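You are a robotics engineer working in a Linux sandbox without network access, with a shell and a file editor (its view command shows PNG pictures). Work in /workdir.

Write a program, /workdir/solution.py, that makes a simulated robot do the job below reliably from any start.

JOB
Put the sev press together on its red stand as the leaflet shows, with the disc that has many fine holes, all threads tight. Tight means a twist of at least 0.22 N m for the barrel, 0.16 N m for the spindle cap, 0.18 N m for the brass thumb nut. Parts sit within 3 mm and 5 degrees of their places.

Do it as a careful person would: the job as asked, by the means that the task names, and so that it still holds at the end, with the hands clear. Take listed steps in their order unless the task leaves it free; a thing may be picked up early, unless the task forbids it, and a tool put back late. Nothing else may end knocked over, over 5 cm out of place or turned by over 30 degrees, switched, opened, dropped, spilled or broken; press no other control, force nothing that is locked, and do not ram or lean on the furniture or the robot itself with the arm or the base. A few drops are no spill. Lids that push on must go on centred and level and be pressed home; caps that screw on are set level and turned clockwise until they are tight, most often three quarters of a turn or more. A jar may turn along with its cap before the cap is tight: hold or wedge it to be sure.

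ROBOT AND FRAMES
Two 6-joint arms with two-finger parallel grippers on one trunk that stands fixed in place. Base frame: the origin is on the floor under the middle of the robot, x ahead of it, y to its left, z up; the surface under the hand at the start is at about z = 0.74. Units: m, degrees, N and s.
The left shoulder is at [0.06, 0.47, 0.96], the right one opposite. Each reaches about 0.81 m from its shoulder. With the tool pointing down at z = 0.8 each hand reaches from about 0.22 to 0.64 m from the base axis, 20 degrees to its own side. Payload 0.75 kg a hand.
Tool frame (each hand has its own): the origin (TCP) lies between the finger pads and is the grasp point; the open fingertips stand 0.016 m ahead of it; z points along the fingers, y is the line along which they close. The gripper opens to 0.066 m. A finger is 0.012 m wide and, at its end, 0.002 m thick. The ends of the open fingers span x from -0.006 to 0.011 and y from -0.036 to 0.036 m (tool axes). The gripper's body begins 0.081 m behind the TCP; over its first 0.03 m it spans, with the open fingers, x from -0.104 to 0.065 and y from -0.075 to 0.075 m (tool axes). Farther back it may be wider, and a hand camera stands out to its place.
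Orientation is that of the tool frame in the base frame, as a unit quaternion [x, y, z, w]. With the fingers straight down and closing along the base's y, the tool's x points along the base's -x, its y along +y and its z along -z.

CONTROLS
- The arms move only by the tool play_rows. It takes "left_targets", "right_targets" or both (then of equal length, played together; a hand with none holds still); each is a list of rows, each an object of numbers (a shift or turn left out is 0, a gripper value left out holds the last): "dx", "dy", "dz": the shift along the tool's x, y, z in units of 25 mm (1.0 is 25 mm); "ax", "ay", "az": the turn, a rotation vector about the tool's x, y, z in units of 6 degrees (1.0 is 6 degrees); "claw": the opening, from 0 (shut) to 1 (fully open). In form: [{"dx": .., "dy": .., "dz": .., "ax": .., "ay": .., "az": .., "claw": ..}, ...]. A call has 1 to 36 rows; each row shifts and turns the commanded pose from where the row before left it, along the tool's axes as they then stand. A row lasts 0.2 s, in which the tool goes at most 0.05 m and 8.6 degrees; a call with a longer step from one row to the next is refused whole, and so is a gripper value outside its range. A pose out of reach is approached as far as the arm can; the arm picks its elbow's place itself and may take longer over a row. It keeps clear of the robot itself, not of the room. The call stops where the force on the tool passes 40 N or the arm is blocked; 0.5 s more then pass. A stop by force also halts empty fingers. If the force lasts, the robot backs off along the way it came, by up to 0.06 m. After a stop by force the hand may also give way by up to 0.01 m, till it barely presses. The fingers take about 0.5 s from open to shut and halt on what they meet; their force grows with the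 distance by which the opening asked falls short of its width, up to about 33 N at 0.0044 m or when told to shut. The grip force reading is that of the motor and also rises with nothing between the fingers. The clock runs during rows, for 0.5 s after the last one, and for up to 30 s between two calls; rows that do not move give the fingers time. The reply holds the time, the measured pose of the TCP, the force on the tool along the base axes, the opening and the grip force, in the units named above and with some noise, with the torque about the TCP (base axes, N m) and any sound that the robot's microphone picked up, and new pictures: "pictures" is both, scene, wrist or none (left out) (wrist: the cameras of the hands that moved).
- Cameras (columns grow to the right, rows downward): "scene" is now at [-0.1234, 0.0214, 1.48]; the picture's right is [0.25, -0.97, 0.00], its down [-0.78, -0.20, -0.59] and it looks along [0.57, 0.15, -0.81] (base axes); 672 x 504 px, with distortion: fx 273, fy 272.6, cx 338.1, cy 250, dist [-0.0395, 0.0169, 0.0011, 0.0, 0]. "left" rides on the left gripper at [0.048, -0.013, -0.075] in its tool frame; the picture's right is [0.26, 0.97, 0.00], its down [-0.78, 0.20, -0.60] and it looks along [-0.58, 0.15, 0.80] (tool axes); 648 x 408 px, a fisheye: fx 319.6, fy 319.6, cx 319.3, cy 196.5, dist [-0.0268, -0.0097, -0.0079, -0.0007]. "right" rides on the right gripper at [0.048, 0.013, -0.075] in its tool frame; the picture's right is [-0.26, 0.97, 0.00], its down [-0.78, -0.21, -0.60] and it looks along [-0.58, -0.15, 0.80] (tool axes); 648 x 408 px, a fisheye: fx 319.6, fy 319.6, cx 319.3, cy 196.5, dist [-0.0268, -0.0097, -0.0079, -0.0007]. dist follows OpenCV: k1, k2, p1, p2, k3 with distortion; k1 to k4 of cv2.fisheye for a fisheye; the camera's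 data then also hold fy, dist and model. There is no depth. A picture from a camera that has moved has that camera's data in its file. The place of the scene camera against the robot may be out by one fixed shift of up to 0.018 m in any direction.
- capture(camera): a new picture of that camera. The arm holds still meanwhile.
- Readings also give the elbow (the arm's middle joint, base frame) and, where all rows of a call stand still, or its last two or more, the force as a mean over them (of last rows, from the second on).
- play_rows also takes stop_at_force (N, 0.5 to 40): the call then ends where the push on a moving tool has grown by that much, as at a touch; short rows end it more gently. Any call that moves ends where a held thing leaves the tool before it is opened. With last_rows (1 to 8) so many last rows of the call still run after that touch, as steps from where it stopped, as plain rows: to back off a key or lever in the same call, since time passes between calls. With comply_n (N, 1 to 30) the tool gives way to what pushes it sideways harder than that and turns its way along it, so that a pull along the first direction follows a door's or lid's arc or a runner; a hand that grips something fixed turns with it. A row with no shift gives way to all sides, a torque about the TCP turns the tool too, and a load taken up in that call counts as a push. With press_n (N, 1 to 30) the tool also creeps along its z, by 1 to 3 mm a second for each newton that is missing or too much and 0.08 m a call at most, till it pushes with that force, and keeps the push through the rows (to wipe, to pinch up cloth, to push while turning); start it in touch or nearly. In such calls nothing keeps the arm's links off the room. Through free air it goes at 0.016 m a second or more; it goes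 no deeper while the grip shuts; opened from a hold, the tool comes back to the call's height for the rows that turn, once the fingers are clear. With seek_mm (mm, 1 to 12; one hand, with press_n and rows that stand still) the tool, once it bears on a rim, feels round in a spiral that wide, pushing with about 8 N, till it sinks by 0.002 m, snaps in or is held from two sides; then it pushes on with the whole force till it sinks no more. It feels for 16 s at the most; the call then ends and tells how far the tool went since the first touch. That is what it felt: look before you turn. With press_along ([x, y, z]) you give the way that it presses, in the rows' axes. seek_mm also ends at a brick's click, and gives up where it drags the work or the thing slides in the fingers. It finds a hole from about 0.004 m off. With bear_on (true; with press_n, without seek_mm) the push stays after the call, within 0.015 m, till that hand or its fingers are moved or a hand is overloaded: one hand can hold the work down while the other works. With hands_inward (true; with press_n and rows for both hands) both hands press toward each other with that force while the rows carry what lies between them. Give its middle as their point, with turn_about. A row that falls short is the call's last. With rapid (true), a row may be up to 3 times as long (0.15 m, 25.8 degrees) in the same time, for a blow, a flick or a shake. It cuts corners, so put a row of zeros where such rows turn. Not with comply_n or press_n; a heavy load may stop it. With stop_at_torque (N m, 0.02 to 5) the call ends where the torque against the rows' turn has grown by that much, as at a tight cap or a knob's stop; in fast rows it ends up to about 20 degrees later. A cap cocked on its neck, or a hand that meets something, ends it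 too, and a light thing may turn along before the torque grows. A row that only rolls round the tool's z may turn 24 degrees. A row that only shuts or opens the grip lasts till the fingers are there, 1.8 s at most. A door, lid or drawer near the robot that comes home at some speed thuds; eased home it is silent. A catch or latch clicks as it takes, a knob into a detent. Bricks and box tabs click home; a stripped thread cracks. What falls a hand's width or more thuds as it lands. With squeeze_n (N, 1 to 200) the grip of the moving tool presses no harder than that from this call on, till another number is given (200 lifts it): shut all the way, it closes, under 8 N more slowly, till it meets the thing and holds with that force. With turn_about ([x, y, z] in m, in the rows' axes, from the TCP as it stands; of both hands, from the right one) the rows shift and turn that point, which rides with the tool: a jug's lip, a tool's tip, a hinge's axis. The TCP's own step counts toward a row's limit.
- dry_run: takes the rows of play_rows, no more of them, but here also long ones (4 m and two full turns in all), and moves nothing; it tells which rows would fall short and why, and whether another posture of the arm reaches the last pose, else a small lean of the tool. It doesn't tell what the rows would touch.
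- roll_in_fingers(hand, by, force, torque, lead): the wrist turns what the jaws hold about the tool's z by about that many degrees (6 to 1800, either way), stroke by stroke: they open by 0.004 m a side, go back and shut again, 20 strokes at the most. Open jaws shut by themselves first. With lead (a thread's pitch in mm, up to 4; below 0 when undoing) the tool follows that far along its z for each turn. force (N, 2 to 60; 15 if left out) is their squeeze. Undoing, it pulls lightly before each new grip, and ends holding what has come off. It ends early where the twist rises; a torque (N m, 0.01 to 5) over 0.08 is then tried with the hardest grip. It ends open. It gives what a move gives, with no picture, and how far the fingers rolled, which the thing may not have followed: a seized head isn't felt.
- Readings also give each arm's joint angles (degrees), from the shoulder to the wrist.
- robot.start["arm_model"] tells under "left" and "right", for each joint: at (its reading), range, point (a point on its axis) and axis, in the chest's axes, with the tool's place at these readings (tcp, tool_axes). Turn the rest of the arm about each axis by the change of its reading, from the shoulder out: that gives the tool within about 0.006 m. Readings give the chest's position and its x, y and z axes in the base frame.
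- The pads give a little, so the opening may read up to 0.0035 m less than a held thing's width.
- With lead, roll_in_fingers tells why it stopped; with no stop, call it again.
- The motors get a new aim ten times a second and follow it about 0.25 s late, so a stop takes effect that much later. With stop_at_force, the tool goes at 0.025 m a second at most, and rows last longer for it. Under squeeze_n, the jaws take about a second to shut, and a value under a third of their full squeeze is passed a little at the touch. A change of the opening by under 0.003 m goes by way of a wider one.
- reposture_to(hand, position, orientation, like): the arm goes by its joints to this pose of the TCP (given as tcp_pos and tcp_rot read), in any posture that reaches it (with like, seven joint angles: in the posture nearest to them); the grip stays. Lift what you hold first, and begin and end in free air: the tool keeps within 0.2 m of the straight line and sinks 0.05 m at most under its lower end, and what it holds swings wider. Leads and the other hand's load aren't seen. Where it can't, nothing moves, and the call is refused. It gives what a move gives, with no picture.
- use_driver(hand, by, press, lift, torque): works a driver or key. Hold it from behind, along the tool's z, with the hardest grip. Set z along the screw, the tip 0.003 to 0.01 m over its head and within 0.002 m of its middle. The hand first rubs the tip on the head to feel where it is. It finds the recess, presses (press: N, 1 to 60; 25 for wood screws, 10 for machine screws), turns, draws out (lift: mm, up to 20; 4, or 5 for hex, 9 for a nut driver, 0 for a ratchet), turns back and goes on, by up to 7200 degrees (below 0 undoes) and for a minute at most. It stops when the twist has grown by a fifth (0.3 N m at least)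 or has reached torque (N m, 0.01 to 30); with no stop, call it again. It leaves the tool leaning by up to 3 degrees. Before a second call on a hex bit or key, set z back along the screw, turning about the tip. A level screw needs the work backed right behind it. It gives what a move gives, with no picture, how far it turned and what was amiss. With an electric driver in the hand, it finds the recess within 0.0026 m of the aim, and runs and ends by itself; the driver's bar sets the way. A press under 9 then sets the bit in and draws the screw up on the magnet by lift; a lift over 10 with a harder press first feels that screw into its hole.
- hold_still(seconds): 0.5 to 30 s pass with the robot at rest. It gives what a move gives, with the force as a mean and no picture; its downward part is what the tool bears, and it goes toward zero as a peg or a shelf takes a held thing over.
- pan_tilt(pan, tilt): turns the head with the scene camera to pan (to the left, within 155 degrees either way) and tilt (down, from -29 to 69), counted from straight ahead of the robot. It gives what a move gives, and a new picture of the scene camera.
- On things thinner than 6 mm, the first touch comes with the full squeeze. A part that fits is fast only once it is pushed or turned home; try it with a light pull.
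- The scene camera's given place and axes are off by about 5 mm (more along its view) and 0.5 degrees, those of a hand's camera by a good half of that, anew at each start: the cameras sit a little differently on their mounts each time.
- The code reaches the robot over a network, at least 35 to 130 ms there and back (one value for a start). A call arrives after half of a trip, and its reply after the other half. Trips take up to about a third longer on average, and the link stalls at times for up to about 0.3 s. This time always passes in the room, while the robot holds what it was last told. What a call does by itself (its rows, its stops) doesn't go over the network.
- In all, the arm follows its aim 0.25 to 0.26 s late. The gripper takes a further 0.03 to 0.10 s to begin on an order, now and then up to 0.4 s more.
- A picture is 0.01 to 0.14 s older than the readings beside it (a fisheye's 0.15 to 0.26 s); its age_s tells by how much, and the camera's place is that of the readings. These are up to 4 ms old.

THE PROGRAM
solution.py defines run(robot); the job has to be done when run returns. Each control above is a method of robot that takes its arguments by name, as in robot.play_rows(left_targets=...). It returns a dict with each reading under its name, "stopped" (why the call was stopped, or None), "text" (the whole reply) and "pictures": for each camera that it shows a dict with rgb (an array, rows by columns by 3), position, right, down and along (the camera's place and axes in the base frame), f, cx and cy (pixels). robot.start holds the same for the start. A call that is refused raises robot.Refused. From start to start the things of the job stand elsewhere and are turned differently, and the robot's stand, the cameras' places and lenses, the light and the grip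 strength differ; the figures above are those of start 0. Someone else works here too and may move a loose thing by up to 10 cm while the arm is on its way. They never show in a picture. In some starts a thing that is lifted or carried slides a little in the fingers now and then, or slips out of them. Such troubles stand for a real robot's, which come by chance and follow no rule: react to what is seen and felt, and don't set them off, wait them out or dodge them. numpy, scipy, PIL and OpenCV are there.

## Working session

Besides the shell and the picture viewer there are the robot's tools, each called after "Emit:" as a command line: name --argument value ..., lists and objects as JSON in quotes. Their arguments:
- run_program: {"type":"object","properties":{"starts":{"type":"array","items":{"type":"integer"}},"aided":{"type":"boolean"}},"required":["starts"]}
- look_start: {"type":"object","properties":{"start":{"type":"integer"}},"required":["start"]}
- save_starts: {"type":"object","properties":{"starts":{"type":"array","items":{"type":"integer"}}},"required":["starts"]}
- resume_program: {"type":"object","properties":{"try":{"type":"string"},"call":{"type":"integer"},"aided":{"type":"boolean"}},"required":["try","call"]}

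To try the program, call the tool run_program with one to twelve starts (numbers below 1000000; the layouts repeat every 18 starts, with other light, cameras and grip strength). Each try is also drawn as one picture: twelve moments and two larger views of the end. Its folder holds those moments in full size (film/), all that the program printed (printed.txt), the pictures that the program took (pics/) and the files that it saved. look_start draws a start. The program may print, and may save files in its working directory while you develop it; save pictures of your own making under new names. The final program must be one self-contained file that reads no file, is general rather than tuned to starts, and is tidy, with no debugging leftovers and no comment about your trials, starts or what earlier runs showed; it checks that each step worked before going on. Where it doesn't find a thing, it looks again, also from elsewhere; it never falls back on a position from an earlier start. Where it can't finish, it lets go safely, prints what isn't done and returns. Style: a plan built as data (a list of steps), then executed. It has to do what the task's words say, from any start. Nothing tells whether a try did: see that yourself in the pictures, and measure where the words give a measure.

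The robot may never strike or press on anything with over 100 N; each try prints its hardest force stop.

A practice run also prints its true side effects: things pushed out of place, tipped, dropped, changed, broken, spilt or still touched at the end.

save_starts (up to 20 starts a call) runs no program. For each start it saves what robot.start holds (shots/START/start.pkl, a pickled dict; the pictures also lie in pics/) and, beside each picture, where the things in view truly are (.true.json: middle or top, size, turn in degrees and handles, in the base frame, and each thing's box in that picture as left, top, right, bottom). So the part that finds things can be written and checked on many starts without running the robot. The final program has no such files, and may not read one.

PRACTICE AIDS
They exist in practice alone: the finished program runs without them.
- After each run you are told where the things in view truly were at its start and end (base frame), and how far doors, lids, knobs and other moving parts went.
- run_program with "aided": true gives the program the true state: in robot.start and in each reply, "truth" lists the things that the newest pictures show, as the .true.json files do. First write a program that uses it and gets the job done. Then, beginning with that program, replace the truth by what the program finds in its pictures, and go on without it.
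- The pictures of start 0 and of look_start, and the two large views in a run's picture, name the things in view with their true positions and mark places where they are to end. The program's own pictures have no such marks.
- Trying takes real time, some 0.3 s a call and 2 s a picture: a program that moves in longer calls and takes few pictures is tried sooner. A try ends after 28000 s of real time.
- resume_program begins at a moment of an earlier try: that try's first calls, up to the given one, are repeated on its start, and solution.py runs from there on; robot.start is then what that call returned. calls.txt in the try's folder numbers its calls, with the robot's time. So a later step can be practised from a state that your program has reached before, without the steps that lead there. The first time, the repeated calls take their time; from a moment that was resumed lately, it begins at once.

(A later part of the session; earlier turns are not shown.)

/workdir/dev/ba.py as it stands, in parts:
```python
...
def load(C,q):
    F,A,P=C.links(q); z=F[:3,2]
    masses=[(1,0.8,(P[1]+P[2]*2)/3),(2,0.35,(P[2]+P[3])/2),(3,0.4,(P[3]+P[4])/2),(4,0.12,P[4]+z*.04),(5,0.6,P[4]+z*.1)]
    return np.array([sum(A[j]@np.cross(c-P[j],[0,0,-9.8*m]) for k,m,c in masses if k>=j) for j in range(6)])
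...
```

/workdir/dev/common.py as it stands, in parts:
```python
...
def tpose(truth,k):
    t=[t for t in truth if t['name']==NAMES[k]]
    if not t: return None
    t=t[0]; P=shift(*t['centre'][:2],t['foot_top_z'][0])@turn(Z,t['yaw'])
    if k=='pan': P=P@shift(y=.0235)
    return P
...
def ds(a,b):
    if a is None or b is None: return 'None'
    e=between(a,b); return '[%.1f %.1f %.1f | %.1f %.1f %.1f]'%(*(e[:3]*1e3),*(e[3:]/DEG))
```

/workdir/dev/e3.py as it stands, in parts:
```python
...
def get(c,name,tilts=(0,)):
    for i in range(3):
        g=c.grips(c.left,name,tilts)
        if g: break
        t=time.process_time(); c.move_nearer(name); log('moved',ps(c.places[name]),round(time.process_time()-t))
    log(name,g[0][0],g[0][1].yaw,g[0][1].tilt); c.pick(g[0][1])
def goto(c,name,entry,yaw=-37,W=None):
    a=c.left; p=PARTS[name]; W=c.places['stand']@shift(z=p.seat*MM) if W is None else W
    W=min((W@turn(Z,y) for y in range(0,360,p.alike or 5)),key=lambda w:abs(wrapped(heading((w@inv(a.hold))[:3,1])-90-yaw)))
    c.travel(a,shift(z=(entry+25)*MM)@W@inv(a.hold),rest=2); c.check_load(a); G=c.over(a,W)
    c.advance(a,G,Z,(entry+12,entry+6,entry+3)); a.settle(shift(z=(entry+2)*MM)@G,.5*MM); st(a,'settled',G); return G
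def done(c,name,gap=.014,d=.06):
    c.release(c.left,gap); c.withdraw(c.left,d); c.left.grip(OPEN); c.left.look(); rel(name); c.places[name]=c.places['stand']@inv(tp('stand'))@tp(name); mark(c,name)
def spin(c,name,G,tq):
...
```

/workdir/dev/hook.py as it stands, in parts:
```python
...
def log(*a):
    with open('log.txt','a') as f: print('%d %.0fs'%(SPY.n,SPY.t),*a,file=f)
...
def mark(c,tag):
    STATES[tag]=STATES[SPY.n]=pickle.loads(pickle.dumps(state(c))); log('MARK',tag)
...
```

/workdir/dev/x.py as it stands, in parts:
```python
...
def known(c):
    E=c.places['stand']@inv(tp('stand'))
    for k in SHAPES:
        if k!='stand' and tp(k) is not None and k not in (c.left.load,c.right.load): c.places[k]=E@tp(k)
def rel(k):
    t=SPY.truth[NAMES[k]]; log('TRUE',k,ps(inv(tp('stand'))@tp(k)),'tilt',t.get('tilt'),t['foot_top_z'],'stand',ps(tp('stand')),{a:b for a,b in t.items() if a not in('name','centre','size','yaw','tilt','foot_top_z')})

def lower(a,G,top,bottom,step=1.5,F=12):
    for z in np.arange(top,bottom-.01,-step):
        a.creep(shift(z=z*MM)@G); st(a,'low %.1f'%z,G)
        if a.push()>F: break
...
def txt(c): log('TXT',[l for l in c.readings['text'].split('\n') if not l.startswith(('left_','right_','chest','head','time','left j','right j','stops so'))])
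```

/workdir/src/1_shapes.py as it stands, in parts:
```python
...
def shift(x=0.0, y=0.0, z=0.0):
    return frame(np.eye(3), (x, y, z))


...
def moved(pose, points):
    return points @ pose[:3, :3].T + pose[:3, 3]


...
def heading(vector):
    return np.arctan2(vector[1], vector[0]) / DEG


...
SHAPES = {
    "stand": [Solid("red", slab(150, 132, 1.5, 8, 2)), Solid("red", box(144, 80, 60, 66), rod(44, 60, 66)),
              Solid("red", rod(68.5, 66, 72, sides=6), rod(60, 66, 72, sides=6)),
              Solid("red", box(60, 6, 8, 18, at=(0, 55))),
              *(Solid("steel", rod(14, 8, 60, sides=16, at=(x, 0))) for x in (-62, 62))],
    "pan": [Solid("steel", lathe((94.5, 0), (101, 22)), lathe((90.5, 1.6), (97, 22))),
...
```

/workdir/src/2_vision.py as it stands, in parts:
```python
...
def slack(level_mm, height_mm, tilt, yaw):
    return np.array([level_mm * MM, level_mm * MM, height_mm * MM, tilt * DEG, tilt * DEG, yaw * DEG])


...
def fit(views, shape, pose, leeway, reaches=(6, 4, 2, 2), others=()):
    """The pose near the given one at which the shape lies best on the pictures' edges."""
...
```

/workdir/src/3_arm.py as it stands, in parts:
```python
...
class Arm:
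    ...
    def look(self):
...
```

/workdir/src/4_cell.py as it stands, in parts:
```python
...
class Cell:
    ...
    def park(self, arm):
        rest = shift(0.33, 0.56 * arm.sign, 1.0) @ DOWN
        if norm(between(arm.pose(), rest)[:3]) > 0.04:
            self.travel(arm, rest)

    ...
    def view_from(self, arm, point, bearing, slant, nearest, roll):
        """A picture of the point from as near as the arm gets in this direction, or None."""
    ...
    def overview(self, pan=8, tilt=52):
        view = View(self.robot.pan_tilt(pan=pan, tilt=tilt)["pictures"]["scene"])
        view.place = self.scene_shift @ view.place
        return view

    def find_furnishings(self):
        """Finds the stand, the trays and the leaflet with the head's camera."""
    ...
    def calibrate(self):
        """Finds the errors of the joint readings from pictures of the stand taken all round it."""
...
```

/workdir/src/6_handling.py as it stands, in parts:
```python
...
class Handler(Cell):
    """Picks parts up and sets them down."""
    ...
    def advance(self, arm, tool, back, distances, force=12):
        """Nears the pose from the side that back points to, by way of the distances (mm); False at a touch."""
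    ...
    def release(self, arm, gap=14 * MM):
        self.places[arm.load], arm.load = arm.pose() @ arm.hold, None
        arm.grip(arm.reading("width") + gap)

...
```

```bash
cd /workdir && cat src/6_handling.py; cat dev/hook.py; cat dev/x.py; cat dev/e3.py; cat build.py
```

```text
# ---------------------------------------------------------------- picking up and setting down

@dataclass(frozen=True)
class Part:
    """How a part is handled. Lengths in mm, angles in degrees."""
    pinch: tuple          # where the fingers take it
    width: float          # how wide it is there
    seat: float           # height of its foot over the stand's foot in the finished press
    closings: tuple = ()  # turns at which the fingers can take it; none if it is round
    alike: int = 0        # turn after which it fits its seat again; 0 if it is round


PARTS = {
    "pan": Part((0, -66, 16), 17.5, 8, (90, 270), 360),
    "ring": Part((0, 0, 12), 58, 66, tuple(range(0, 360, 60)), 60),
    "disc": Part((0, 0, 2), 49, 70),
    "barrel": Part((0, 0, 66), 50, 72),
    "piston": Part((0, 0, 26), 14, 72),
    "cap": Part((0, 0, 9), 58, 148),
    "handle": Part((0, 0, 7.5), 19, 214.4, (0, 180), 90),
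    "nut": Part((0, 0, 10), 26, 225),
}
PINCH = shift(0.004, 0, 0.0126)


def upright(position, yaw=0.0):
    return shift(*position) @ turn(Z, yaw)


@dataclass(frozen=True)
class Grip:
    """A way to take a part: the heading of the hand and its tilt about the line along which it shuts."""
    arm: Arm
    name: str
    yaw: float
    tilt: float

    def tool(self, pose):
        part = PARTS[self.name]
        level = turn(Z, self.yaw)
        if part.closings:
            level = min((pose @ turn(Z, yaw) for yaw in part.closings), key=lambda way: angle(way[:3, 1], level[:3, 1]))
        return frame(level[:3, :3], moved(pose, np.array(part.pinch) * MM)) @ turn(Y, self.tilt) @ DOWN @ inv(PINCH)

    def opening(self):
        return min(OPEN, (PARTS[self.name].width + 14) * MM)

    def hover(self, pose):
        return self.tool(pose) @ shift(z=-0.105 if self.name == "cap" else -0.07)


def stretch(arm, tool):
    """0 while the arm is at ease, 1 at the end of its reach."""
    share = norm(moved(tool, arm.chain.wrist) - arm.chain.shoulder) / arm.chain.length
    return max(0, (share - 0.86) / (0.978 - 0.86)) ** 2


class Handler(Cell):
    """Picks parts up and sets them down."""

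    def effort(self, arm, tool, opening, without):
        """How awkward it is to have the hand at this pose and to draw it back from there."""
        postures = [arm.chain.posture(tool @ shift(z=-back)) for back in (0, 0.04)] if stretch(arm, tool) < 1 else [None]
        if any(joints is None for joints in postures):
            return np.inf
        if min(self.room(arm, joints, opening, without) for joints in postures) < 0:
            return np.inf
        cramped = max(0, 1 - self.room(arm, postures[0], opening + 8 * MM, without) / (4 * MM))
        return stretch(arm, tool) + cramped + 0.4 * (postures[0][5] / np.pi) ** 2 + (lean(tool @ DOWN) / 45) ** 2

    def grips(self, arm, name, tilts):
        """The possible grips of the part where it lies, the easiest first."""
        pose, found = self.places[name], []
        yaws = [heading((pose @ turn(Z, yaw))[:3, 1]) - 90 for yaw in PARTS[name].closings] or range(0, 360, 15)
        for grip in (Grip(arm, name, yaw, tilt) for yaw in yaws for tilt in tilts):
            tool = grip.tool(pose)
            palm = moved(inv(pose) @ tool, PALM_POINTS)
            if stretch(arm, grip.hover(pose)) < 1 and min(solid.distance(palm).min() for solid in SHAPES[name]) > 10 * MM:
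                found.append((self.effort(arm, tool, grip.opening(), [name]), grip))
        return sorted((pair for pair in found if pair[0] < np.inf), key=lambda pair: pair[0])

    def pick(self, grip):
        arm, name = grip.arm, grip.name
        self.park(self.other(arm))
        arm.grip(OPEN)
        self.travel(arm, grip.hover(self.places[name]), rest=2)
        self.confirm(name, [arm.look()], 25 * MM)
        arm.slide(grip.tool(self.places[name]) @ shift(z=-0.035), rest=2)
        self.confirm(name, [arm.look()], 8 * MM)
        tool = grip.tool(self.places[name])
        arm.grip(grip.opening())
        if not self.advance(arm, tool, -tool[:3, 2], (18, 9, 4, 1)):
            self.withdraw(arm)
            raise Trouble(f"the fingers met something before they were round the {name}")
        arm.settle(tool, 0.8 * MM, 4)
        arm.grip(0)
        if abs(arm.reading("width") - PARTS[name].width * MM) > 4 * MM:
            arm.grip(grip.opening())
            self.withdraw(arm)
            raise Trouble(f"the fingers missed the {name}")
        arm.load, arm.hold = name, inv(arm.pose()) @ self.places.pop(name)
        arm.slide(shift(z=0.03) @ arm.pose(), rest=2)
        self.check_load(arm)

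    def advance(self, arm, tool, back, distances, force=12):
        """Nears the pose from the side that back points to, by way of the distances (mm); False at a touch."""
        for distance in distances:
            goal = shift(*(back * distance * MM)) @ tool
            stopped = (arm.slide if norm(between(arm.pose(), goal)[:3]) > 8 * MM else arm.creep)(goal)
            if stopped or arm.push() > force:
                return False
        return True

    def withdraw(self, arm, distance=0.06):
        arm.slide(arm.pose() @ shift(z=-distance), rest=2)

    def check_load(self, arm):
        """Sees whether the part is still in the fingers, and how it sits there."""
        view, shape = arm.look(), SHAPES[arm.load]
        tool = view.place @ inv(arm.mount)
        pose = fit([view], shape, tool @ arm.hold, slack(3, 3, 5, 5), (12, 8, 5, 3, 2))
        arm.hold = inv(tool) @ pose
        if abs(arm.reading("width") - PARTS[arm.load].width * MM) > 5 * MM:
            name, arm.load = arm.load, None
            self.places[name] = upright((*pose[:2, 3], TABLE))
            raise Trouble(f"the {name} slipped out of the fingers")
        return view

    def release(self, arm, gap=14 * MM):
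        self.places[arm.load], arm.load = arm.pose() @ arm.hold, None
        arm.grip(arm.reading("width") + gap)

    def floor(self, point):
        """The height of the table or tray under the point."""
        trays = [moved(inv(pose), np.r_[point[:2], TABLE]) for name, pose in self.places.items() if "tray" in name]
        return TABLE + 4 * MM * any(abs(x) < 0.125 and abs(y) < 0.115 for x, y, _ in trays)

    def free_spots(self, name):
        """Level places among the things on the table where the part has room to lie."""
        feet = np.vstack([moved(pose, part_points(other))[:, :2] for other, pose in self.places.items()])
        bounds = ConvexHull(feet).equations
        for x, y in product(np.arange(0.24, 0.56, 0.015), np.arange(-0.15, 0.6, 0.015)):
            spot = np.array([x, y, self.floor((x, y))])
            if (bounds @ (x, y, 1)).max() < -10 * MM and self.clearance(spot[None] + 0.025 * Z, [name]) > 0.024:
                yield spot

    def best_move(self, name):
        """The grip and the resting pose that bring the part best within the left arm's reach."""
        pose, offers = self.places[name], []
        spots = sorted(((stretch(self.left, shift(*spot) @ shift(z=0.03) @ DOWN), spot) for spot in self.free_spots(name)),
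                       key=lambda pair: pair[0])
        for arm in self.arms:
            easiest = {}
            for effort, grip in self.grips(arm, name, range(-40, 41, 10)):
                easiest.setdefault(grip.tilt, (effort, grip))
            for effort, grip in easiest.values():
                hold = inv(grip.tool(pose)) @ pose
                for far, spot in spots:
                    for side in (-60, -30, 0, 30, 60, 90):
                        yaw = heading(spot - arm.chain.shoulder) + side + (180 if grip.tilt > 0 else 0)
                        goal = upright(spot, heading(pose[:3, 0]) + yaw - grip.yaw)
                        offers.append((effort + 2 * far ** 0.5 + stretch(arm, goal @ inv(hold)), grip, goal, goal @ inv(hold)))
        for _, grip, goal, tool in sorted(offers, key=lambda offer: offer[0]):
            if stretch(grip.arm, shift(z=0.04) @ tool) < 0.9:
                outline = moved(goal, part_points(name))
                wider = np.vstack([outline + (x, y, 4 * MM) for x, y in product((-0.008, 0.008), repeat=2)])
                if self.clearance(wider, [name]) > 3 * MM and self.effort(grip.arm, tool, grip.opening(), [name]) < np.inf:
                    return grip, goal
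        raise Trouble(f"no hand can move the {name}")

    def move_nearer(self, name):
        grip, goal = self.best_move(name)
        arm = grip.arm
        self.pick(grip)
        self.travel(arm, shift(z=0.04) @ goal @ inv(arm.hold), rest=2)
        self.check_load(arm)
        self.advance(arm, self.over(arm, goal), Z, (12, 5, 2, 0, -1.5, -3), force=8)
        self.release(arm)
        self.withdraw(arm, 0.1 if name == "cap" else 0.06)

    def over(self, arm, goal):
        """The pose of the hand that brings its load to the goal; a round load isn't turned for it."""
        if not PARTS[arm.load].alike:
            goal = goal @ turn(Z, heading(arm.pose()[:3, 1]) - heading((goal @ inv(arm.hold))[:3, 1]))
        return goal @ inv(arm.hold)

import pickle,time,traceback,os
np.set_printoptions(precision=4, suppress=True, linewidth=200)
class Spy:
    def __init__(s,r):
        s._r=r; s.start=r.start; s.Refused=r.Refused; s.n=0; s.truth={t['name']:t for t in r.start.get('truth',[])}; s.calls=[]; s.t=0
    def __getattr__(s,k):
        f=getattr(s._r,k)
        def g(**a):
            s.n+=1; t0=time.time(); o=f(**a); REAL[k]=REAL.get(k,0)+np.array([1,time.time()-t0])
            for t in o.get('truth') or []: s.truth[t['name']]=t
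            s.t=o.get('time_s',s.t)
            s.calls.append((s.n,k,a,{k:v for k,v in o.items() if k not in('pictures',)}))
            if o.get('stopped'): log('  stopped:',o['stopped'])
            for key in o:
                if key not in s.start and key not in('taken','stopped','text','truth') and 'mean force' not in key and 'allow' not in key and 'stop' not in key: log('  +',key,o[key])
            return o
        return g
SPY=None; REAL={}; VIEWS=[]; T0=time.time()
def log(*a):
    with open('log.txt','a') as f: print('%d %.0fs'%(SPY.n,SPY.t),*a,file=f)
def tp(k): return tpose(list(SPY.truth.values()),k)
_vi=View.__init__
def _init(s,shot):
    _vi(s,shot); s.rec=dict(shot=shot,n=SPY.n if SPY else 0,truth=list(SPY.truth.values()) if SPY else None); VIEWS.append(s.rec)
View.__init__=_init
_pl=Arm.placed
def _placed(s,v):
    _pl(s,v); v.rec.update(place=v.place,side=s.side,mount=s.mount)
    if 'width' not in v.rec: v.rec.update(width=s.reading('width'),load=s.load,hold=s.hold)
    return v
Arm.placed=_placed
_ov=Cell.overview
def _overview(s,*a,**k):
    v=_ov(s,*a,**k); v.rec.update(place=v.place,side='scene'); return v
Cell.overview=_overview
def state(c): return dict(arms=[{k:v for k,v in a.__dict__.items() if k not in('robot','readings','chain')} for a in c.arms],model=c.readings['arm_model'],cell={k:v for k,v in c.__dict__.items() if k not in('robot','readings','arms','left','right','views')})
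STATES={}
def mark(c,tag):
    STATES[tag]=STATES[SPY.n]=pickle.loads(pickle.dumps(state(c))); log('MARK',tag)
def restore(robot,path,tag,cls):
    st=pickle.load(open(f'/workdir/runs/{path}/states.pkl','rb'))[tag]
    robot.start=dict(robot.start); robot.start.update(robot.hold_still(seconds=0.5)); robot.start['arm_model']=st['model']
    robot.start['pictures']=pickle.load(open('/workdir/shots/0/start.pkl','rb'))['pictures']
    c=cls(robot); c.__dict__.update(st['cell'])
    for a,d in zip(c.arms,st['arms']): a.__dict__.update(d)
    return c
def devrun(body):
    def run(robot):
        global SPY
        SPY=Spy(robot)
        try: body(SPY)
        except Exception: log(traceback.format_exc()); print(traceback.format_exc()[-600:])
        log('END cpu %.0f real %.0f'%(time.process_time(),time.time()-T0),{k:v.round().tolist() for k,v in REAL.items()})
        for r in VIEWS: r['shot']=dict(r['shot'],rgb=cv2.imencode('.png',r['shot']['rgb'])[1])
        pickle.dump(VIEWS,open('views.pkl','wb')); pickle.dump(STATES,open('states.pkl','wb')); pickle.dump(SPY.calls,open('calls.pkl','wb'))
    return run
TIP=shift(0.004,0,0.0156)
def st(a,tag,goal=None): log(tag,ds(goal,a.pose()) if goal is not None else ps(a.pose()@TIP),'P %.1f'%a.push(),'Tz',a.reading('torque')[2],'w',a.reading('width'))
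def xpick(c,a,name,point,yaw,width,tilt=0,roundp=False,**k):
    c.park(c.other(a))
    def tool():
        P=c.places[name]
        if roundp: P=frame(np.eye(3),P[:3,3])
        return P@shift(*np.array(point)*MM)@turn(Z,yaw)@turn(Y,tilt)@DOWN@inv(TIP)
    a.grip(OPEN); c.travel(a,tool()@shift(z=-(0.07 if name!='cap' else 0.1)),rest=2)
    v=a.look(); c.places[name],sh=search([v],SHAPES[name],[c.places[name]],0.1 if name!='disc' else .03,3*MM,slack(5,1,.5,5)); log(name,'seen',round(sh,2),ds(tp(name),c.places[name]))
    G=tool(); a.grip(width*MM+0.016)
    for z in (0.03,0.012,0.005,0):
        (a.slide if z>.01 else a.creep)(G@shift(z=-z))
    a.settle(G,0.8*MM); st(a,'settled',G)
    a.grip(0,**k); st(a,'shut',G)
    a.load,a.hold=name,inv(a.pose())@c.places.pop(name)
    a.slide(shift(z=0.04)@a.pose(),rest=2); inhand(a)
def inhand(a):
    v=a.look(); T=v.place@inv(a.mount); P=fit([v],SHAPES[a.load],T@a.hold,slack(3,3,5,5),(12,8,5,3,2))
    log('inhand',a.load,'moved',ds(a.hold,inv(T)@P),'sup %.2f'%support([v],SHAPES[a.load],P),ps(P),'truth',ds(tp(a.load),P),SPY.truth[NAMES[a.load]].get('tilt'),'w',a.reading('width')); a.hold=inv(T)@P
def known(c):
    E=c.places['stand']@inv(tp('stand'))
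    for k in SHAPES:
        if k!='stand' and tp(k) is not None and k not in (c.left.load,c.right.load): c.places[k]=E@tp(k)
def rel(k):
    t=SPY.truth[NAMES[k]]; log('TRUE',k,ps(inv(tp('stand'))@tp(k)),'tilt',t.get('tilt'),t['foot_top_z'],'stand',ps(tp('stand')),{a:b for a,b in t.items() if a not in('name','centre','size','yaw','tilt','foot_top_z')})

def lower(a,G,top,bottom,step=1.5,F=12):
    for z in np.arange(top,bottom-.01,-step):
        a.creep(shift(z=z*MM)@G); st(a,'low %.1f'%z,G)
        if a.push()>F: break
def level(P,yaw=None): return shift(*P[:3,3])@turn(Z,heading(P[:3,0]) if yaw is None else yaw)
def xput(c,a,x,y,z,dyaw=0):
    W=shift(x,y,z)@turn(Z,heading((a.pose()@a.hold)[:3,0])+dyaw)
    c.travel(a,shift(z=.03)@W@inv(a.hold),rest=2); inhand(a); G=W@inv(a.hold)
    a.slide(shift(z=.008)@G); lower(a,G,4,-4,2); a.grip(a.reading('width')+.015); name=a.load; a.load=None; a.slide(a.pose()@shift(z=-.08),rest=2); c.places[name]=W; a.look(); rel(name)
def over(c,a,z,yaw,up=30):
    W=level(c.places['stand']@shift(z=z*MM),heading((turn(Z,yaw)@DOWN@a.hold)[:3,0]))
    c.travel(a,shift(z=up*MM)@W@inv(a.hold),rest=2); inhand(a); return W@inv(a.hold)
def txt(c): log('TXT',[l for l in c.readings['text'].split('\n') if not l.startswith(('left_','right_','chest','head','time','left j','right j','stops so'))])
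def _confirm(c,name,views,radius):
    p,sh=search(views,SHAPES[name],[c.places[name]],radius,2*MM,slack(5,1,.5 if name!='handle' else 5,5)); log(name,'seen %.2f'%sh,'moved',ds(c.places[name],p))
    c.places[name]=p
Handler.confirm=_confirm
_cl=Handler.check_load
def _check(c,a):
    h=a.hold; v=_cl(c,a); P=v.place@inv(a.mount)@a.hold
    log('inhand',a.load,'moved',ds(h,a.hold),'sup %.2f'%support([v],SHAPES[a.load],P),ps(inv(c.places['stand'])@P),'true',ps(inv(tp('stand'))@tp(a.load)),SPY.truth[NAMES[a.load]].get('tilt'),'w',a.reading('width')); return v
Handler.check_load=_check
def get(c,name,tilts=(0,)):
    for i in range(3):
        g=c.grips(c.left,name,tilts)
        if g: break
        t=time.process_time(); c.move_nearer(name); log('moved',ps(c.places[name]),round(time.process_time()-t))
    log(name,g[0][0],g[0][1].yaw,g[0][1].tilt); c.pick(g[0][1])
def goto(c,name,entry,yaw=-37,W=None):
    a=c.left; p=PARTS[name]; W=c.places['stand']@shift(z=p.seat*MM) if W is None else W
    W=min((W@turn(Z,y) for y in range(0,360,p.alike or 5)),key=lambda w:abs(wrapped(heading((w@inv(a.hold))[:3,1])-90-yaw)))
    c.travel(a,shift(z=(entry+25)*MM)@W@inv(a.hold),rest=2); c.check_load(a); G=c.over(a,W)
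    c.advance(a,G,Z,(entry+12,entry+6,entry+3)); a.settle(shift(z=(entry+2)*MM)@G,.5*MM); st(a,'settled',G); return G
def done(c,name,gap=.014,d=.06):
    c.release(c.left,gap); c.withdraw(c.left,d); c.left.grip(OPEN); c.left.look(); rel(name); c.places[name]=c.places['stand']@inv(tp('stand'))@tp(name); mark(c,name)
def spin(c,name,G,tq):
    a=c.left; ax=(G@a.hold)[:3,3]; about=lambda d:shift(*ax)@turn(Z,d)@shift(*-ax)
    for stroke in range(5):
        for i in range(1,9):
            z=a.pose()[2,3]-G[2,3]+np.clip((a.push()-9)/4,-1,1)*MM
            s=a.slide(shift(z=z)@about(-30*i)@G,stop_at_torque=tq); t=SPY.truth[NAMES[name]]
            log('turn',i,ds(about(-30*i)@G,a.pose()),'P %.1f'%a.push(),a.reading('torque')[2],'| true',t['yaw'],t['foot_top_z'][0],t['tilt'],'stand',SPY.truth['press stand']['yaw'],SPY.truth['press stand']['tilt'])
            if s: break
        if s: txt(c); break
        a.grip(a.reading('width')+.012); a.follow(a.swing(a.joints(),a.chain.posture(shift(z=z+.001)@G))); a.settle(shift(z=z)@G,.7*MM); a.grip(0)
@devrun
def run(robot):
    c=restore(robot,'006_start5','cal',Handler); c.overview(); known(c); a=c.left; S=c.places['stand']
    get(c,'pan'); W=S@shift(z=.008); goal=lambda y,z: W@shift(0,y*MM,z*MM)@inv(a.hold)
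    c.travel(a,goal(-115,50),rest=2); c.check_load(a)
    for y,z in ((-110,15),(-50,14),(-5,10)): a.slide(goal(y,z))
    c.check_load(a); c.advance(a,goal(0,0),Z,(5,2,0,-1.5)); done(c,'pan')
    get(c,'ring'); G=goto(c,'ring',6); c.advance(a,G,Z,(6,4,2,0,-1.5,-3)); done(c,'ring')
    get(c,'disc'); G=goto(c,'disc',15); done(c,'disc',.006)
    get(c,'barrel'); G=goto(c,'barrel',10,80); lower(a,G,10,-4); rel('barrel'); spin(c,'barrel',G,.3); done(c,'barrel')
    get(c,'piston',(0,-10,-20)); G=goto(c,'piston',88); lower(a,G,88,80,2); lower(a,G,75,50,5); done(c,'piston',.004,.08)
    get(c,'cap'); G=goto(c,'cap',12,80); lower(a,G,12,-4); rel('cap'); spin(c,'cap',G,.25); done(c,'cap',d=.11)
    get(c,'handle',(0,)); G=goto(c,'handle',18,W=c.places['cap']@shift(z=.0664)); lower(a,G,18,-4,2); done(c,'handle')
    get(c,'nut'); G=goto(c,'nut',10,80,W=c.places['cap']@shift(z=.077)); lower(a,G,10,-4); rel('nut'); spin(c,'nut',G,.25); done(c,'nut')
    c.park(a)
"""build.py [hook files...]  -> solution.py ; without hooks it is the final program"""
import glob,sys
t=''.join(open(f).read() for f in sorted(glob.glob('src/[0-9]_*.py')))
if sys.argv[1:]:
    for f in ['common','hook']+[a for a in sys.argv[1:] if a!='hook']: t+='\n'+open(f'dev/{f}.py').read()
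open('solution.py','w').write(t.rstrip()+'\n'); compile(t,'s','exec')
```

```bash
cd /workdir && cat dev/L.py dev/common.py dev/e1.py dev/mont.py; ls runs runs/009_start5 runs/009_start5/film; tail -40 runs/009_start5/log.txt | cut -c1-250
```

```text
"""dev: load the sources as one module"""
import glob,sys,types,pickle,json,time
sys.path.insert(0,'/workdir/dev')
for _f in sorted(glob.glob('/workdir/src/[0-9]_*.py')): exec(compile(open(_f).read(),_f,'exec'))
from mont import mont
np.set_printoptions(precision=4, suppress=True, linewidth=200)
exec(open('/workdir/dev/common.py').read())
def loadview(r):
    v=View(dict(r['shot'],rgb=cv2.imdecode(r['shot']['rgb'],1))); v.rec=r; v.n=r['n']
    if 'place' in r: v.place=r['place']
    if 'mount' in r:
        v.riders=[(fingers(round(r['width']/MM,1)),inv(r['mount']))]
        if r['load']: v.riders.append((SHAPES[r['load']],inv(r['mount'])@r['hold']))
    return v
def recs(run): return [r for r in pickle.load(open(f'/workdir/runs/{run}/views.pkl','rb')) if 'place' in r]
NAMES={'stand':'press stand','pan':'catch pan','ring':'six-sided ring','disc':'fine-holed disc','barrel':'barrel','piston':'piston','cap':'spindle cap','handle':'cross handle','nut':'brass thumb nut','leaflet':'leaflet','grey tray':'grey tray','green tray':'green tray','slit':'slit disc','star':'star disc'}
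def tpose(truth,k):
    t=[t for t in truth if t['name']==NAMES[k]]
    if not t: return None
    t=t[0]; P=shift(*t['centre'][:2],t['foot_top_z'][0])@turn(Z,t['yaw'])
    if k=='pan': P=P@shift(y=.0235)
    return P
def draw(view,items,sc=2,crop=None,text=None,others=()):
    im=cv2.resize(np.clip(view.rgb,0,255).astype(np.uint8)[:,:,::-1],None,fx=sc,fy=sc,interpolation=cv2.INTER_CUBIC)
    C=[]
    for shape,pose in items:
        o=view.outline(shape,pose,others)
        if not o: C.append(view.project(pose[:3,3])[None]); continue
        view.match(o,3); C.append(o.pixels)
        for p,off,w in zip(o.pixels,o.misses,o.strengths):
            cv2.circle(im,tuple((((p+.5)*sc-.5)*16).astype(int)),14,(0,255,0) if abs(off)<1 and w>0.03 else (255,0,255),-1,cv2.LINE_AA,4)
    if crop:
        c=C[0]; c=(c.min(0)+c.max(0))/2*sc
        im=cv2.getRectSubPix(im,crop,tuple(map(float,np.clip(c.round(),0,np.array(im.shape[1::-1])-1))))
    im=im[::-1,::-1].copy() if view.fisheye else im
    if text: cv2.putText(im,text,(3,13),0,0.45,(0,0,0),3); cv2.putText(im,text,(3,13),0,0.45,(0,255,255),1)
    return im
def ps(P): return 'None' if P is None else '(%.1f %.1f %.1f y%.1f l%.1f)'%(*(P[:3,3]*1e3),heading(P[:3,0]),lean(P))
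def ds(a,b):
    if a is None or b is None: return 'None'
    e=between(a,b); return '[%.1f %.1f %.1f | %.1f %.1f %.1f]'%(*(e[:3]*1e3),*(e[3:]/DEG))
@devrun
def run(robot):
    c=Cell(robot); c.find_furnishings()
    for k,p in c.places.items(): log(k,ds(tp(k),p))
    c.calibrate()
    for k,p in c.places.items(): log(k,ds(tp(k),p))
    for a in c.arms: log(a.side,(a.offsets/DEG).round(2),ds(a.read_mount,a.mount),[round(support([v],SHAPES['stand'],c.places['stand']),2).item() for v in c.views if v.arm is a])
    S=SHAPES['stand']; log('ends',[round(support(c.views,S[3:4],p,[(S[:3]+S[4:],p)]),2).item() for p in (c.places['stand'],c.places['stand']@turn(Z,180))])
    for a,pts in((c.right,[(.35,-.03),(.55,-.1),(.55,-.3),(.35,-.25)]),(c.left,[(.4,.5),(.35,.3),(.5,.1),(.33,.08)])):
        c.park(c.other(a))
        for p in pts:
            v=c.view_from(a,np.array([*p,TABLE]),0,25,.3,0)
            if v: v.rec['tag']='survey'
    c.park(c.left); c.overview().rec['tag']='survey'; mark(c,'cal')
import sys,cv2,numpy as np
def mont(ims,cols=3):
    h=max(i.shape[0] for i in ims); w=max(i.shape[1] for i in ims)
    ims=[cv2.copyMakeBorder(i,0,h-i.shape[0],0,w-i.shape[1],0) for i in ims]
    while len(ims)%cols: ims.append(ims[0]*0)
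    return np.vstack([np.hstack(ims[r:r+cols]) for r in range(0,len(ims),cols)])
if __name__=='__main__':
    out,cols,flip,sc=sys.argv[1],int(sys.argv[2]),int(sys.argv[3]),float(sys.argv[4])
    ims=[]
    for f in sys.argv[5:]:
        i=cv2.imread(f)
        if flip and 'scene' not in f: i=i[::-1,::-1].copy()
        i=cv2.resize(i,None,fx=sc,fy=sc,interpolation=cv2.INTER_CUBIC if sc>1 else cv2.INTER_AREA)
        cv2.putText(i,f.split('/')[-1][:-4],(5,15),0,0.5,(0,255,255),1); ims.append(i)
    cv2.imwrite(out,mont(ims,cols))
runs:
002_start1
003_start4
004_start7
005_start10
005_start5
005_start7
006_start16
006_start5
006_start7
007_start5
008_start5
009_start5

runs/009_start5:
calls.pkl
calls.txt
film
film.png
log.txt
pics
printed.txt
solution.py
states.pkl
views.pkl

runs/009_start5/film:
00_153s.png
01_156s.png
02_190s.png
03_221s.png
04_245s.png
05_272s.png
06_325s.png
07_367s.png
08_409s.png
09_463s.png
10_542s.png
11_588s.png
220 492s piston seen 0.74 moved [0.2 -0.2 0.3 | -0.1 0.1 0.3]
232 504s inhand piston moved [0.1 -0.9 -1.0 | 1.0 -0.7 -0.7] sup 0.76 (222.0 -33.3 33.7 y0.4 l1.0) true (223.0 -33.0 33.0 y0.0 l0.0) 0 w 0.0126
234 509s inhand piston moved [0.2 0.1 -0.6 | -0.5 0.1 0.3] sup 0.83 (-2.6 0.0 186.0 y25.3 l0.5) true (-2.0 1.0 184.0 y25.0 l0.0) 1 w 0.0126
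238 512s settled [-0.2 0.1 90.1 | 0.0 0.1 0.1] P 4.7 Tz -0.01 w 0.0126
239 513s low 88.0 [-0.2 -0.1 87.4 | 0.3 0.2 0.1] P 5.2 Tz 0.02 w 0.0126
240 514s low 86.0 [-0.0 -0.2 86.5 | 0.1 0.2 0.1] P 2.3 Tz 0.08 w 0.0126
241 515s low 84.0 [-0.0 -0.4 83.9 | -0.1 -0.3 -0.3] P 2.9 Tz 0.03 w 0.0126
242 516s low 82.0 [-0.2 -0.4 82.7 | -0.1 -0.3 -0.3] P 6.3 Tz 0.01 w 0.0126
243 516s low 80.0 [-0.3 -0.3 81.1 | 0.2 -0.2 0.2] P 5.7 Tz 0.01 w 0.0126
244 517s low 75.0 [-0.4 -0.1 75.7 | -0.1 0.0 0.2] P 6.0 Tz 0.02 w 0.0126
245 518s low 70.0 [0.2 -0.5 69.4 | 0.1 -0.1 -0.2] P 6.1 Tz 0.08 w 0.0126
246 519s low 65.0 [0.5 -0.4 65.6 | 0.2 0.0 -0.1] P 7.5 Tz 0.04 w 0.0126
247 520s low 60.0 [0.2 -0.2 60.4 | 0.1 0.1 0.1] P 5.9 Tz -0.09 w 0.0126
248 521s low 55.0 [0.1 -0.4 54.4 | -0.1 -0.1 0.0] P 5.7 Tz 0.03 w 0.0126
249 522s low 50.0 [0.3 -0.4 50.6 | 0.2 0.0 0.1] P 5.9 Tz 0.07 w 0.0126
253 526s TRUE piston (0.0 -1.0 72.0 y26.0 l0.0) tilt 0 [0.812, 0.844] stand (427.0 194.0 740.0 y-90.0 l0.0) {}
253 526s MARK piston
257 540s cap seen 0.78 moved [-1.0 0.1 0.1 | -0.1 0.2 -0.1]
259 542s cap seen 0.70 moved [0.2 0.2 0.9 | -0.3 0.3 -1.0]
269 552s inhand cap moved [0.3 -0.3 -0.8 | 0.4 0.7 1.2] sup 0.56 (393.4 0.9 26.2 y-62.9 l1.9) true (393.0 2.0 25.0 y-61.0 l0.0) 1 w 0.0574
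271 557s inhand cap moved [0.1 -0.3 0.3 | -0.6 -0.4 0.4] sup 0.43 (150.9 -66.2 38.9 y28.8 l0.7) true (150.0 -66.0 36.0 y35.0 l0.0) 1 w 0.0572
274 562s moved (359.3 43.0 757.4 y-60.7 l0.2) 2
274 562s cap 0.004624709807006295 300 0
278 576s cap seen 0.40 moved [2.3 2.3 -0.1 | -0.2 0.0 0.0]
280 579s cap seen 0.19 moved [-0.1 2.3 -0.3 | -0.0 -0.1 0.5]
288 588s Traceback (most recent call last):
  File "solution.py", line 1098, in run
    try: body(SPY)
         ~~~~^^^^^
  File "solution.py", line 1189, in run
    get(c,'cap'); G=goto(c,'cap',12,80); lower(a,G,12,-4); rel('cap'); spin(c,'cap',G,.25); done(c,'cap',d=.11)
    ~~~^^^^^^^^^
  File "solution.py", line 1160, in get
    log(name,g[0][0],g[0][1].yaw,g[0][1].tilt); c.pick(g[0][1])
                                                ~~~~~~^^^^^^^^^
  File "solution.py", line 933, in pick
    raise Trouble(f"the fingers missed the {name}")
<run_path>.Trouble: the fingers missed the cap

288 588s END cpu 8 real 580 {'hold_still': [1.0, 1.0], 'pan_tilt': [1.0, 2.0], 'play_rows': [250.0, 518.0], 'capture': [36.0, 50.0]}
```

View /workdir/start0/pics/000_scene.png

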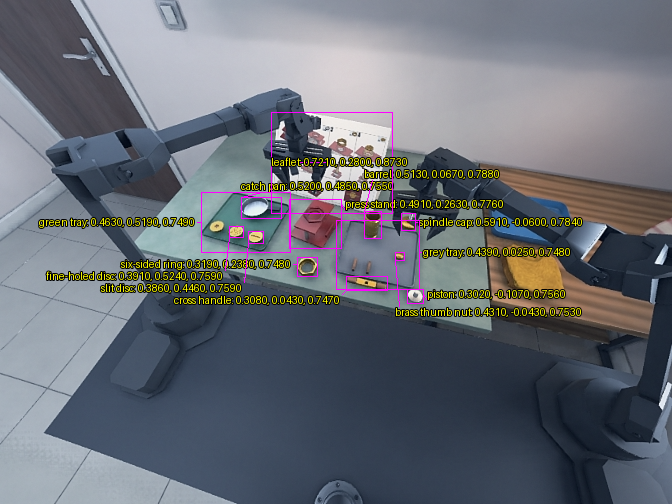

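```bash
cd /workdir && cat > /tmp/t.py <<'E'
exec(open('/workdir/dev/L.py').read())
import json
for s in range(18):
    T=json.load(open(glob.glob(f'shots/{s}/pics/*scene.true.json')[0]))
    T=T if isinstance(T,list) else T.get('things',T)
    P=tpose(T,'stand'); o=f'{s:2d} stand {P[0,3]:.2f} {P[1,3]:.2f} yaw {heading(P[:3,0]):4.0f} dL {np.hypot(P[0,3]-.06,P[1,3]-.47):.3f} dR {np.hypot(P[0,3]-.06,P[1,3]+.47):.2f} |'
    for k in ('pan','ring','barrel','piston','cap','handle','nut'):
        Q=tpose(T,k); o+=f' {k[:3]} '+('None' if Q is None else f'{Q[0,3]:.2f},{Q[1,3]:.2f}')
    print(o)
st=pickle.load(open('shots/0/start.pkl','rb')); m=st['arm_model']['left']
print(np.array(m['axis'])[-1],np.array(m['point'])[-1],m['tcp'],m['tool_axes'],m['range'])
E
python3 /tmp/t.py
```

```text
 0 stand 0.49 0.26 yaw  169 dL 0.478 dR 0.85 | pan 0.52,0.51 rin 0.32,0.24 bar 0.51,0.07 pis 0.30,-0.11 cap 0.59,-0.06 han 0.31,0.04 nut 0.43,-0.04
 1 stand 0.34 0.07 yaw  -61 dL 0.488 dR 0.61 | pan 0.44,0.37 rin 0.37,-0.09 bar 0.38,-0.35 pis 0.50,-0.32 cap 0.56,-0.23 han 0.35,-0.18 nut 0.36,-0.26
 2 stand 0.52 0.14 yaw  -92 dL 0.564 dR 0.77 | pan 0.52,0.46 rin 0.37,0.15 bar 0.49,-0.04 pis 0.64,-0.18 cap 0.56,-0.29 han 0.42,-0.17 nut 0.54,-0.19
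 3 stand 0.47 0.07 yaw -131 dL 0.576 dR 0.68 | pan 0.48,0.38 rin 0.33,0.10 bar 0.51,-0.11 pis 0.62,-0.25 cap 0.35,-0.36 han 0.40,-0.25 nut 0.30,-0.01
 4 stand 0.49 0.06 yaw   -2 dL 0.590 dR 0.68 | pan 0.47,0.33 rin 0.41,-0.09 bar 0.34,0.12 pis 0.58,-0.19 cap 0.43,-0.17 han 0.32,-0.17 nut 0.51,-0.35
 5 stand 0.43 0.19 yaw  -90 dL 0.459 dR 0.76 | pan 0.46,0.54 rin 0.39,0.05 bar 0.57,-0.07 pis 0.39,-0.03 cap 0.43,-0.20 han 0.36,-0.10 nut 0.32,0.19
 6 stand 0.48 0.17 yaw -117 dL 0.520 dR 0.77 | pan 0.48,0.41 rin 0.31,0.08 bar 0.41,-0.02 pis 0.37,-0.12 cap 0.58,-0.24 han 0.31,0.21 nut 0.47,-0.17
 7 stand 0.44 0.21 yaw  -85 dL 0.459 dR 0.78 | pan 0.45,0.51 rin 0.43,-0.05 bar 0.28,0.21 pis 0.33,-0.21 cap 0.55,-0.12 han 0.35,-0.04 nut 0.43,-0.20
 8 stand 0.44 0.17 yaw -111 dL 0.485 dR 0.74 | pan 0.47,0.41 rin 0.42,-0.06 bar 0.51,0.01 pis 0.54,-0.23 cap 0.36,-0.24 han 0.33,-0.07 nut 0.58,-0.07
 9 stand 0.39 0.10 yaw  178 dL 0.495 dR 0.66 | pan 0.47,0.34 rin 0.44,-0.10 bar 0.62,-0.19 pis 0.51,0.11 cap 0.54,-0.35 han 0.31,-0.05 nut 0.29,-0.26
10 stand 0.44 0.20 yaw   86 dL 0.470 dR 0.77 | pan 0.49,0.48 rin 0.30,0.23 bar 0.49,-0.24 pis 0.59,-0.11 cap 0.51,-0.05 han 0.55,0.07 nut 0.39,-0.13
11 stand 0.48 0.07 yaw -100 dL 0.580 dR 0.68 | pan 0.48,0.34 rin 0.33,0.12 bar 0.59,-0.22 pis 0.49,-0.25 cap 0.46,-0.35 han 0.36,-0.30 nut 0.33,-0.01
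12 stand 0.43 0.06 yaw  -93 dL 0.551 dR 0.65 | pan 0.42,0.30 rin 0.29,0.08 bar 0.45,-0.10 pis 0.42,-0.35 cap 0.43,-0.20 han 0.29,-0.30 nut 0.37,-0.07
13 stand 0.37 0.17 yaw   17 dL 0.434 dR 0.71 | pan 0.49,0.49 rin 0.44,0.00 bar 0.44,-0.24 pis 0.40,-0.16 cap 0.62,-0.13 han 0.31,-0.07 nut 0.51,0.10
14 stand 0.47 0.18 yaw -174 dL 0.505 dR 0.77 | pan 0.47,0.48 rin 0.44,0.00 bar 0.52,-0.03 pis 0.29,-0.15 cap 0.46,-0.12 han 0.36,-0.03 nut 0.35,0.13
15 stand 0.36 0.22 yaw   39 dL 0.395 dR 0.75 | pan 0.42,0.45 rin 0.37,0.05 bar 0.29,-0.21 pis 0.54,-0.08 cap 0.38,-0.10 han 0.29,0.02 nut 0.43,-0.20
16 stand 0.38 0.22 yaw -120 dL 0.402 dR 0.76 | pan 0.41,0.56 rin 0.54,-0.04 bar 0.27,-0.20 pis 0.46,0.03 cap 0.46,-0.10 han 0.39,-0.01 nut 0.47,-0.20
17 stand 0.44 0.20 yaw   92 dL 0.472 dR 0.77 | pan 0.50,0.41 rin 0.44,0.00 bar 0.63,-0.13 pis 0.47,0.07 cap 0.51,-0.25 han 0.34,-0.21 nut 0.35,-0.08
[ 0.0105 -0.0092  0.9999] [0.3753 0.2423 0.1735] [0.3744, 0.2432, 0.0785] [[-1.0, 0.0004, 0.0097], [0.0005, 1.0, 0.0092], [-0.0097, 0.0092, -0.9999]] [[-175.0, 175.0], [-104.0, 70.0], [0.0, 0.0], [2.0, 178.0], [-175.0, 175.0], [-105.0, 126.0], [-175.0, 175.0]]
```

```bash
cd /workdir && python3 - <<'E'
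s=open('src/6_handling.py').read()
s=s.replace("""(12, 5, 2, 0, -1.5, -3), force=8)
        self.release(arm)
""","""(12, 5, 2, 0, -1.5))
        self.release(arm)
        self.places[name] = goal
""")
open('src/6_handling.py','w').write(s)
s=open('dev/e3.py').read()
s=s[:s.index('@devrun')]
s+='''
def roll(c,name,G,tq,lead=2):
    a=c.left
    for i in range(3):
        o=c.robot.roll_in_fingers(hand='left',by=1500,force=30,torque=tq,lead=lead); c.readings.update(o); txt(c); st(a,'rolled',G); a.look(); rel(name)
        if o['stopped'] or 'twist' in o['text'] or 'tight' in o['text']: break
    a.lead=np.zeros(6)
@devrun
def run(robot):
    c=Handler(robot); c.find_furnishings(); c.calibrate(); c.park(c.right); c.overview(); known(c); a=c.left; S=c.places['stand']; mark(c,'cal')
    mode=1 if S[0,3]>.435 else 0
    def scr(name,G,tq,lead=2):
        if mode: roll(c,name,G,tq,lead)
        else: spin(c,name,G,tq)
    def refit():
        vs=[c.view_from(a,moved(c.places['stand'],0.035*Z),b,30,.22,0) for b in (-40,40)]; vs=[v for v in vs if v]
        p=fit(vs,SHAPES['stand'],c.places['stand'],slack(10,.5,.1,5),(12,6,4,2)); log('stand refit',ds(c.places['stand'],p)); E=p@inv(c.places['stand'])
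        for k in ('stand','ring','disc','barrel','piston','cap','handle'):
            if norm((c.places[k]-p)[:2,3])<.02: c.places[k]=E@c.places[k]
    get(c,'ring'); G=goto(c,'ring',6); c.advance(a,G,Z,(6,4,2,0,-1.5,-3)); done(c,'ring')
    get(c,'disc'); G=goto(c,'disc',15); done(c,'disc',.006)
    get(c,'barrel'); G=goto(c,'barrel',10,80); lower(a,G,10,-4); rel('barrel'); scr('barrel',G,.3); done(c,'barrel'); refit()
    get(c,'piston',(0,-10,-20)); G=goto(c,'piston',88); lower(a,G,88,80,4); lower(a,G,70,50,10); done(c,'piston',.004,.08)
    get(c,'cap'); G=goto(c,'cap',12,80); lower(a,G,12,-4); rel('cap'); scr('cap',G,.25); done(c,'cap',d=.11); refit()
    get(c,'handle',(0,)); G=goto(c,'handle',21,W=c.places['cap']@shift(z=.0664)); lower(a,G,20,-4,2); done(c,'handle')
    get(c,'nut'); G=goto(c,'nut',10,80,W=c.places['cap']@shift(z=.077)); lower(a,G,10,-4); rel('nut'); scr('nut',G,.25,1); done(c,'nut')
    refit(); c.park(a)
'''
open('dev/e4.py','w').write(s)
E
python3 build.py x e4
```

```text
(no output)
```

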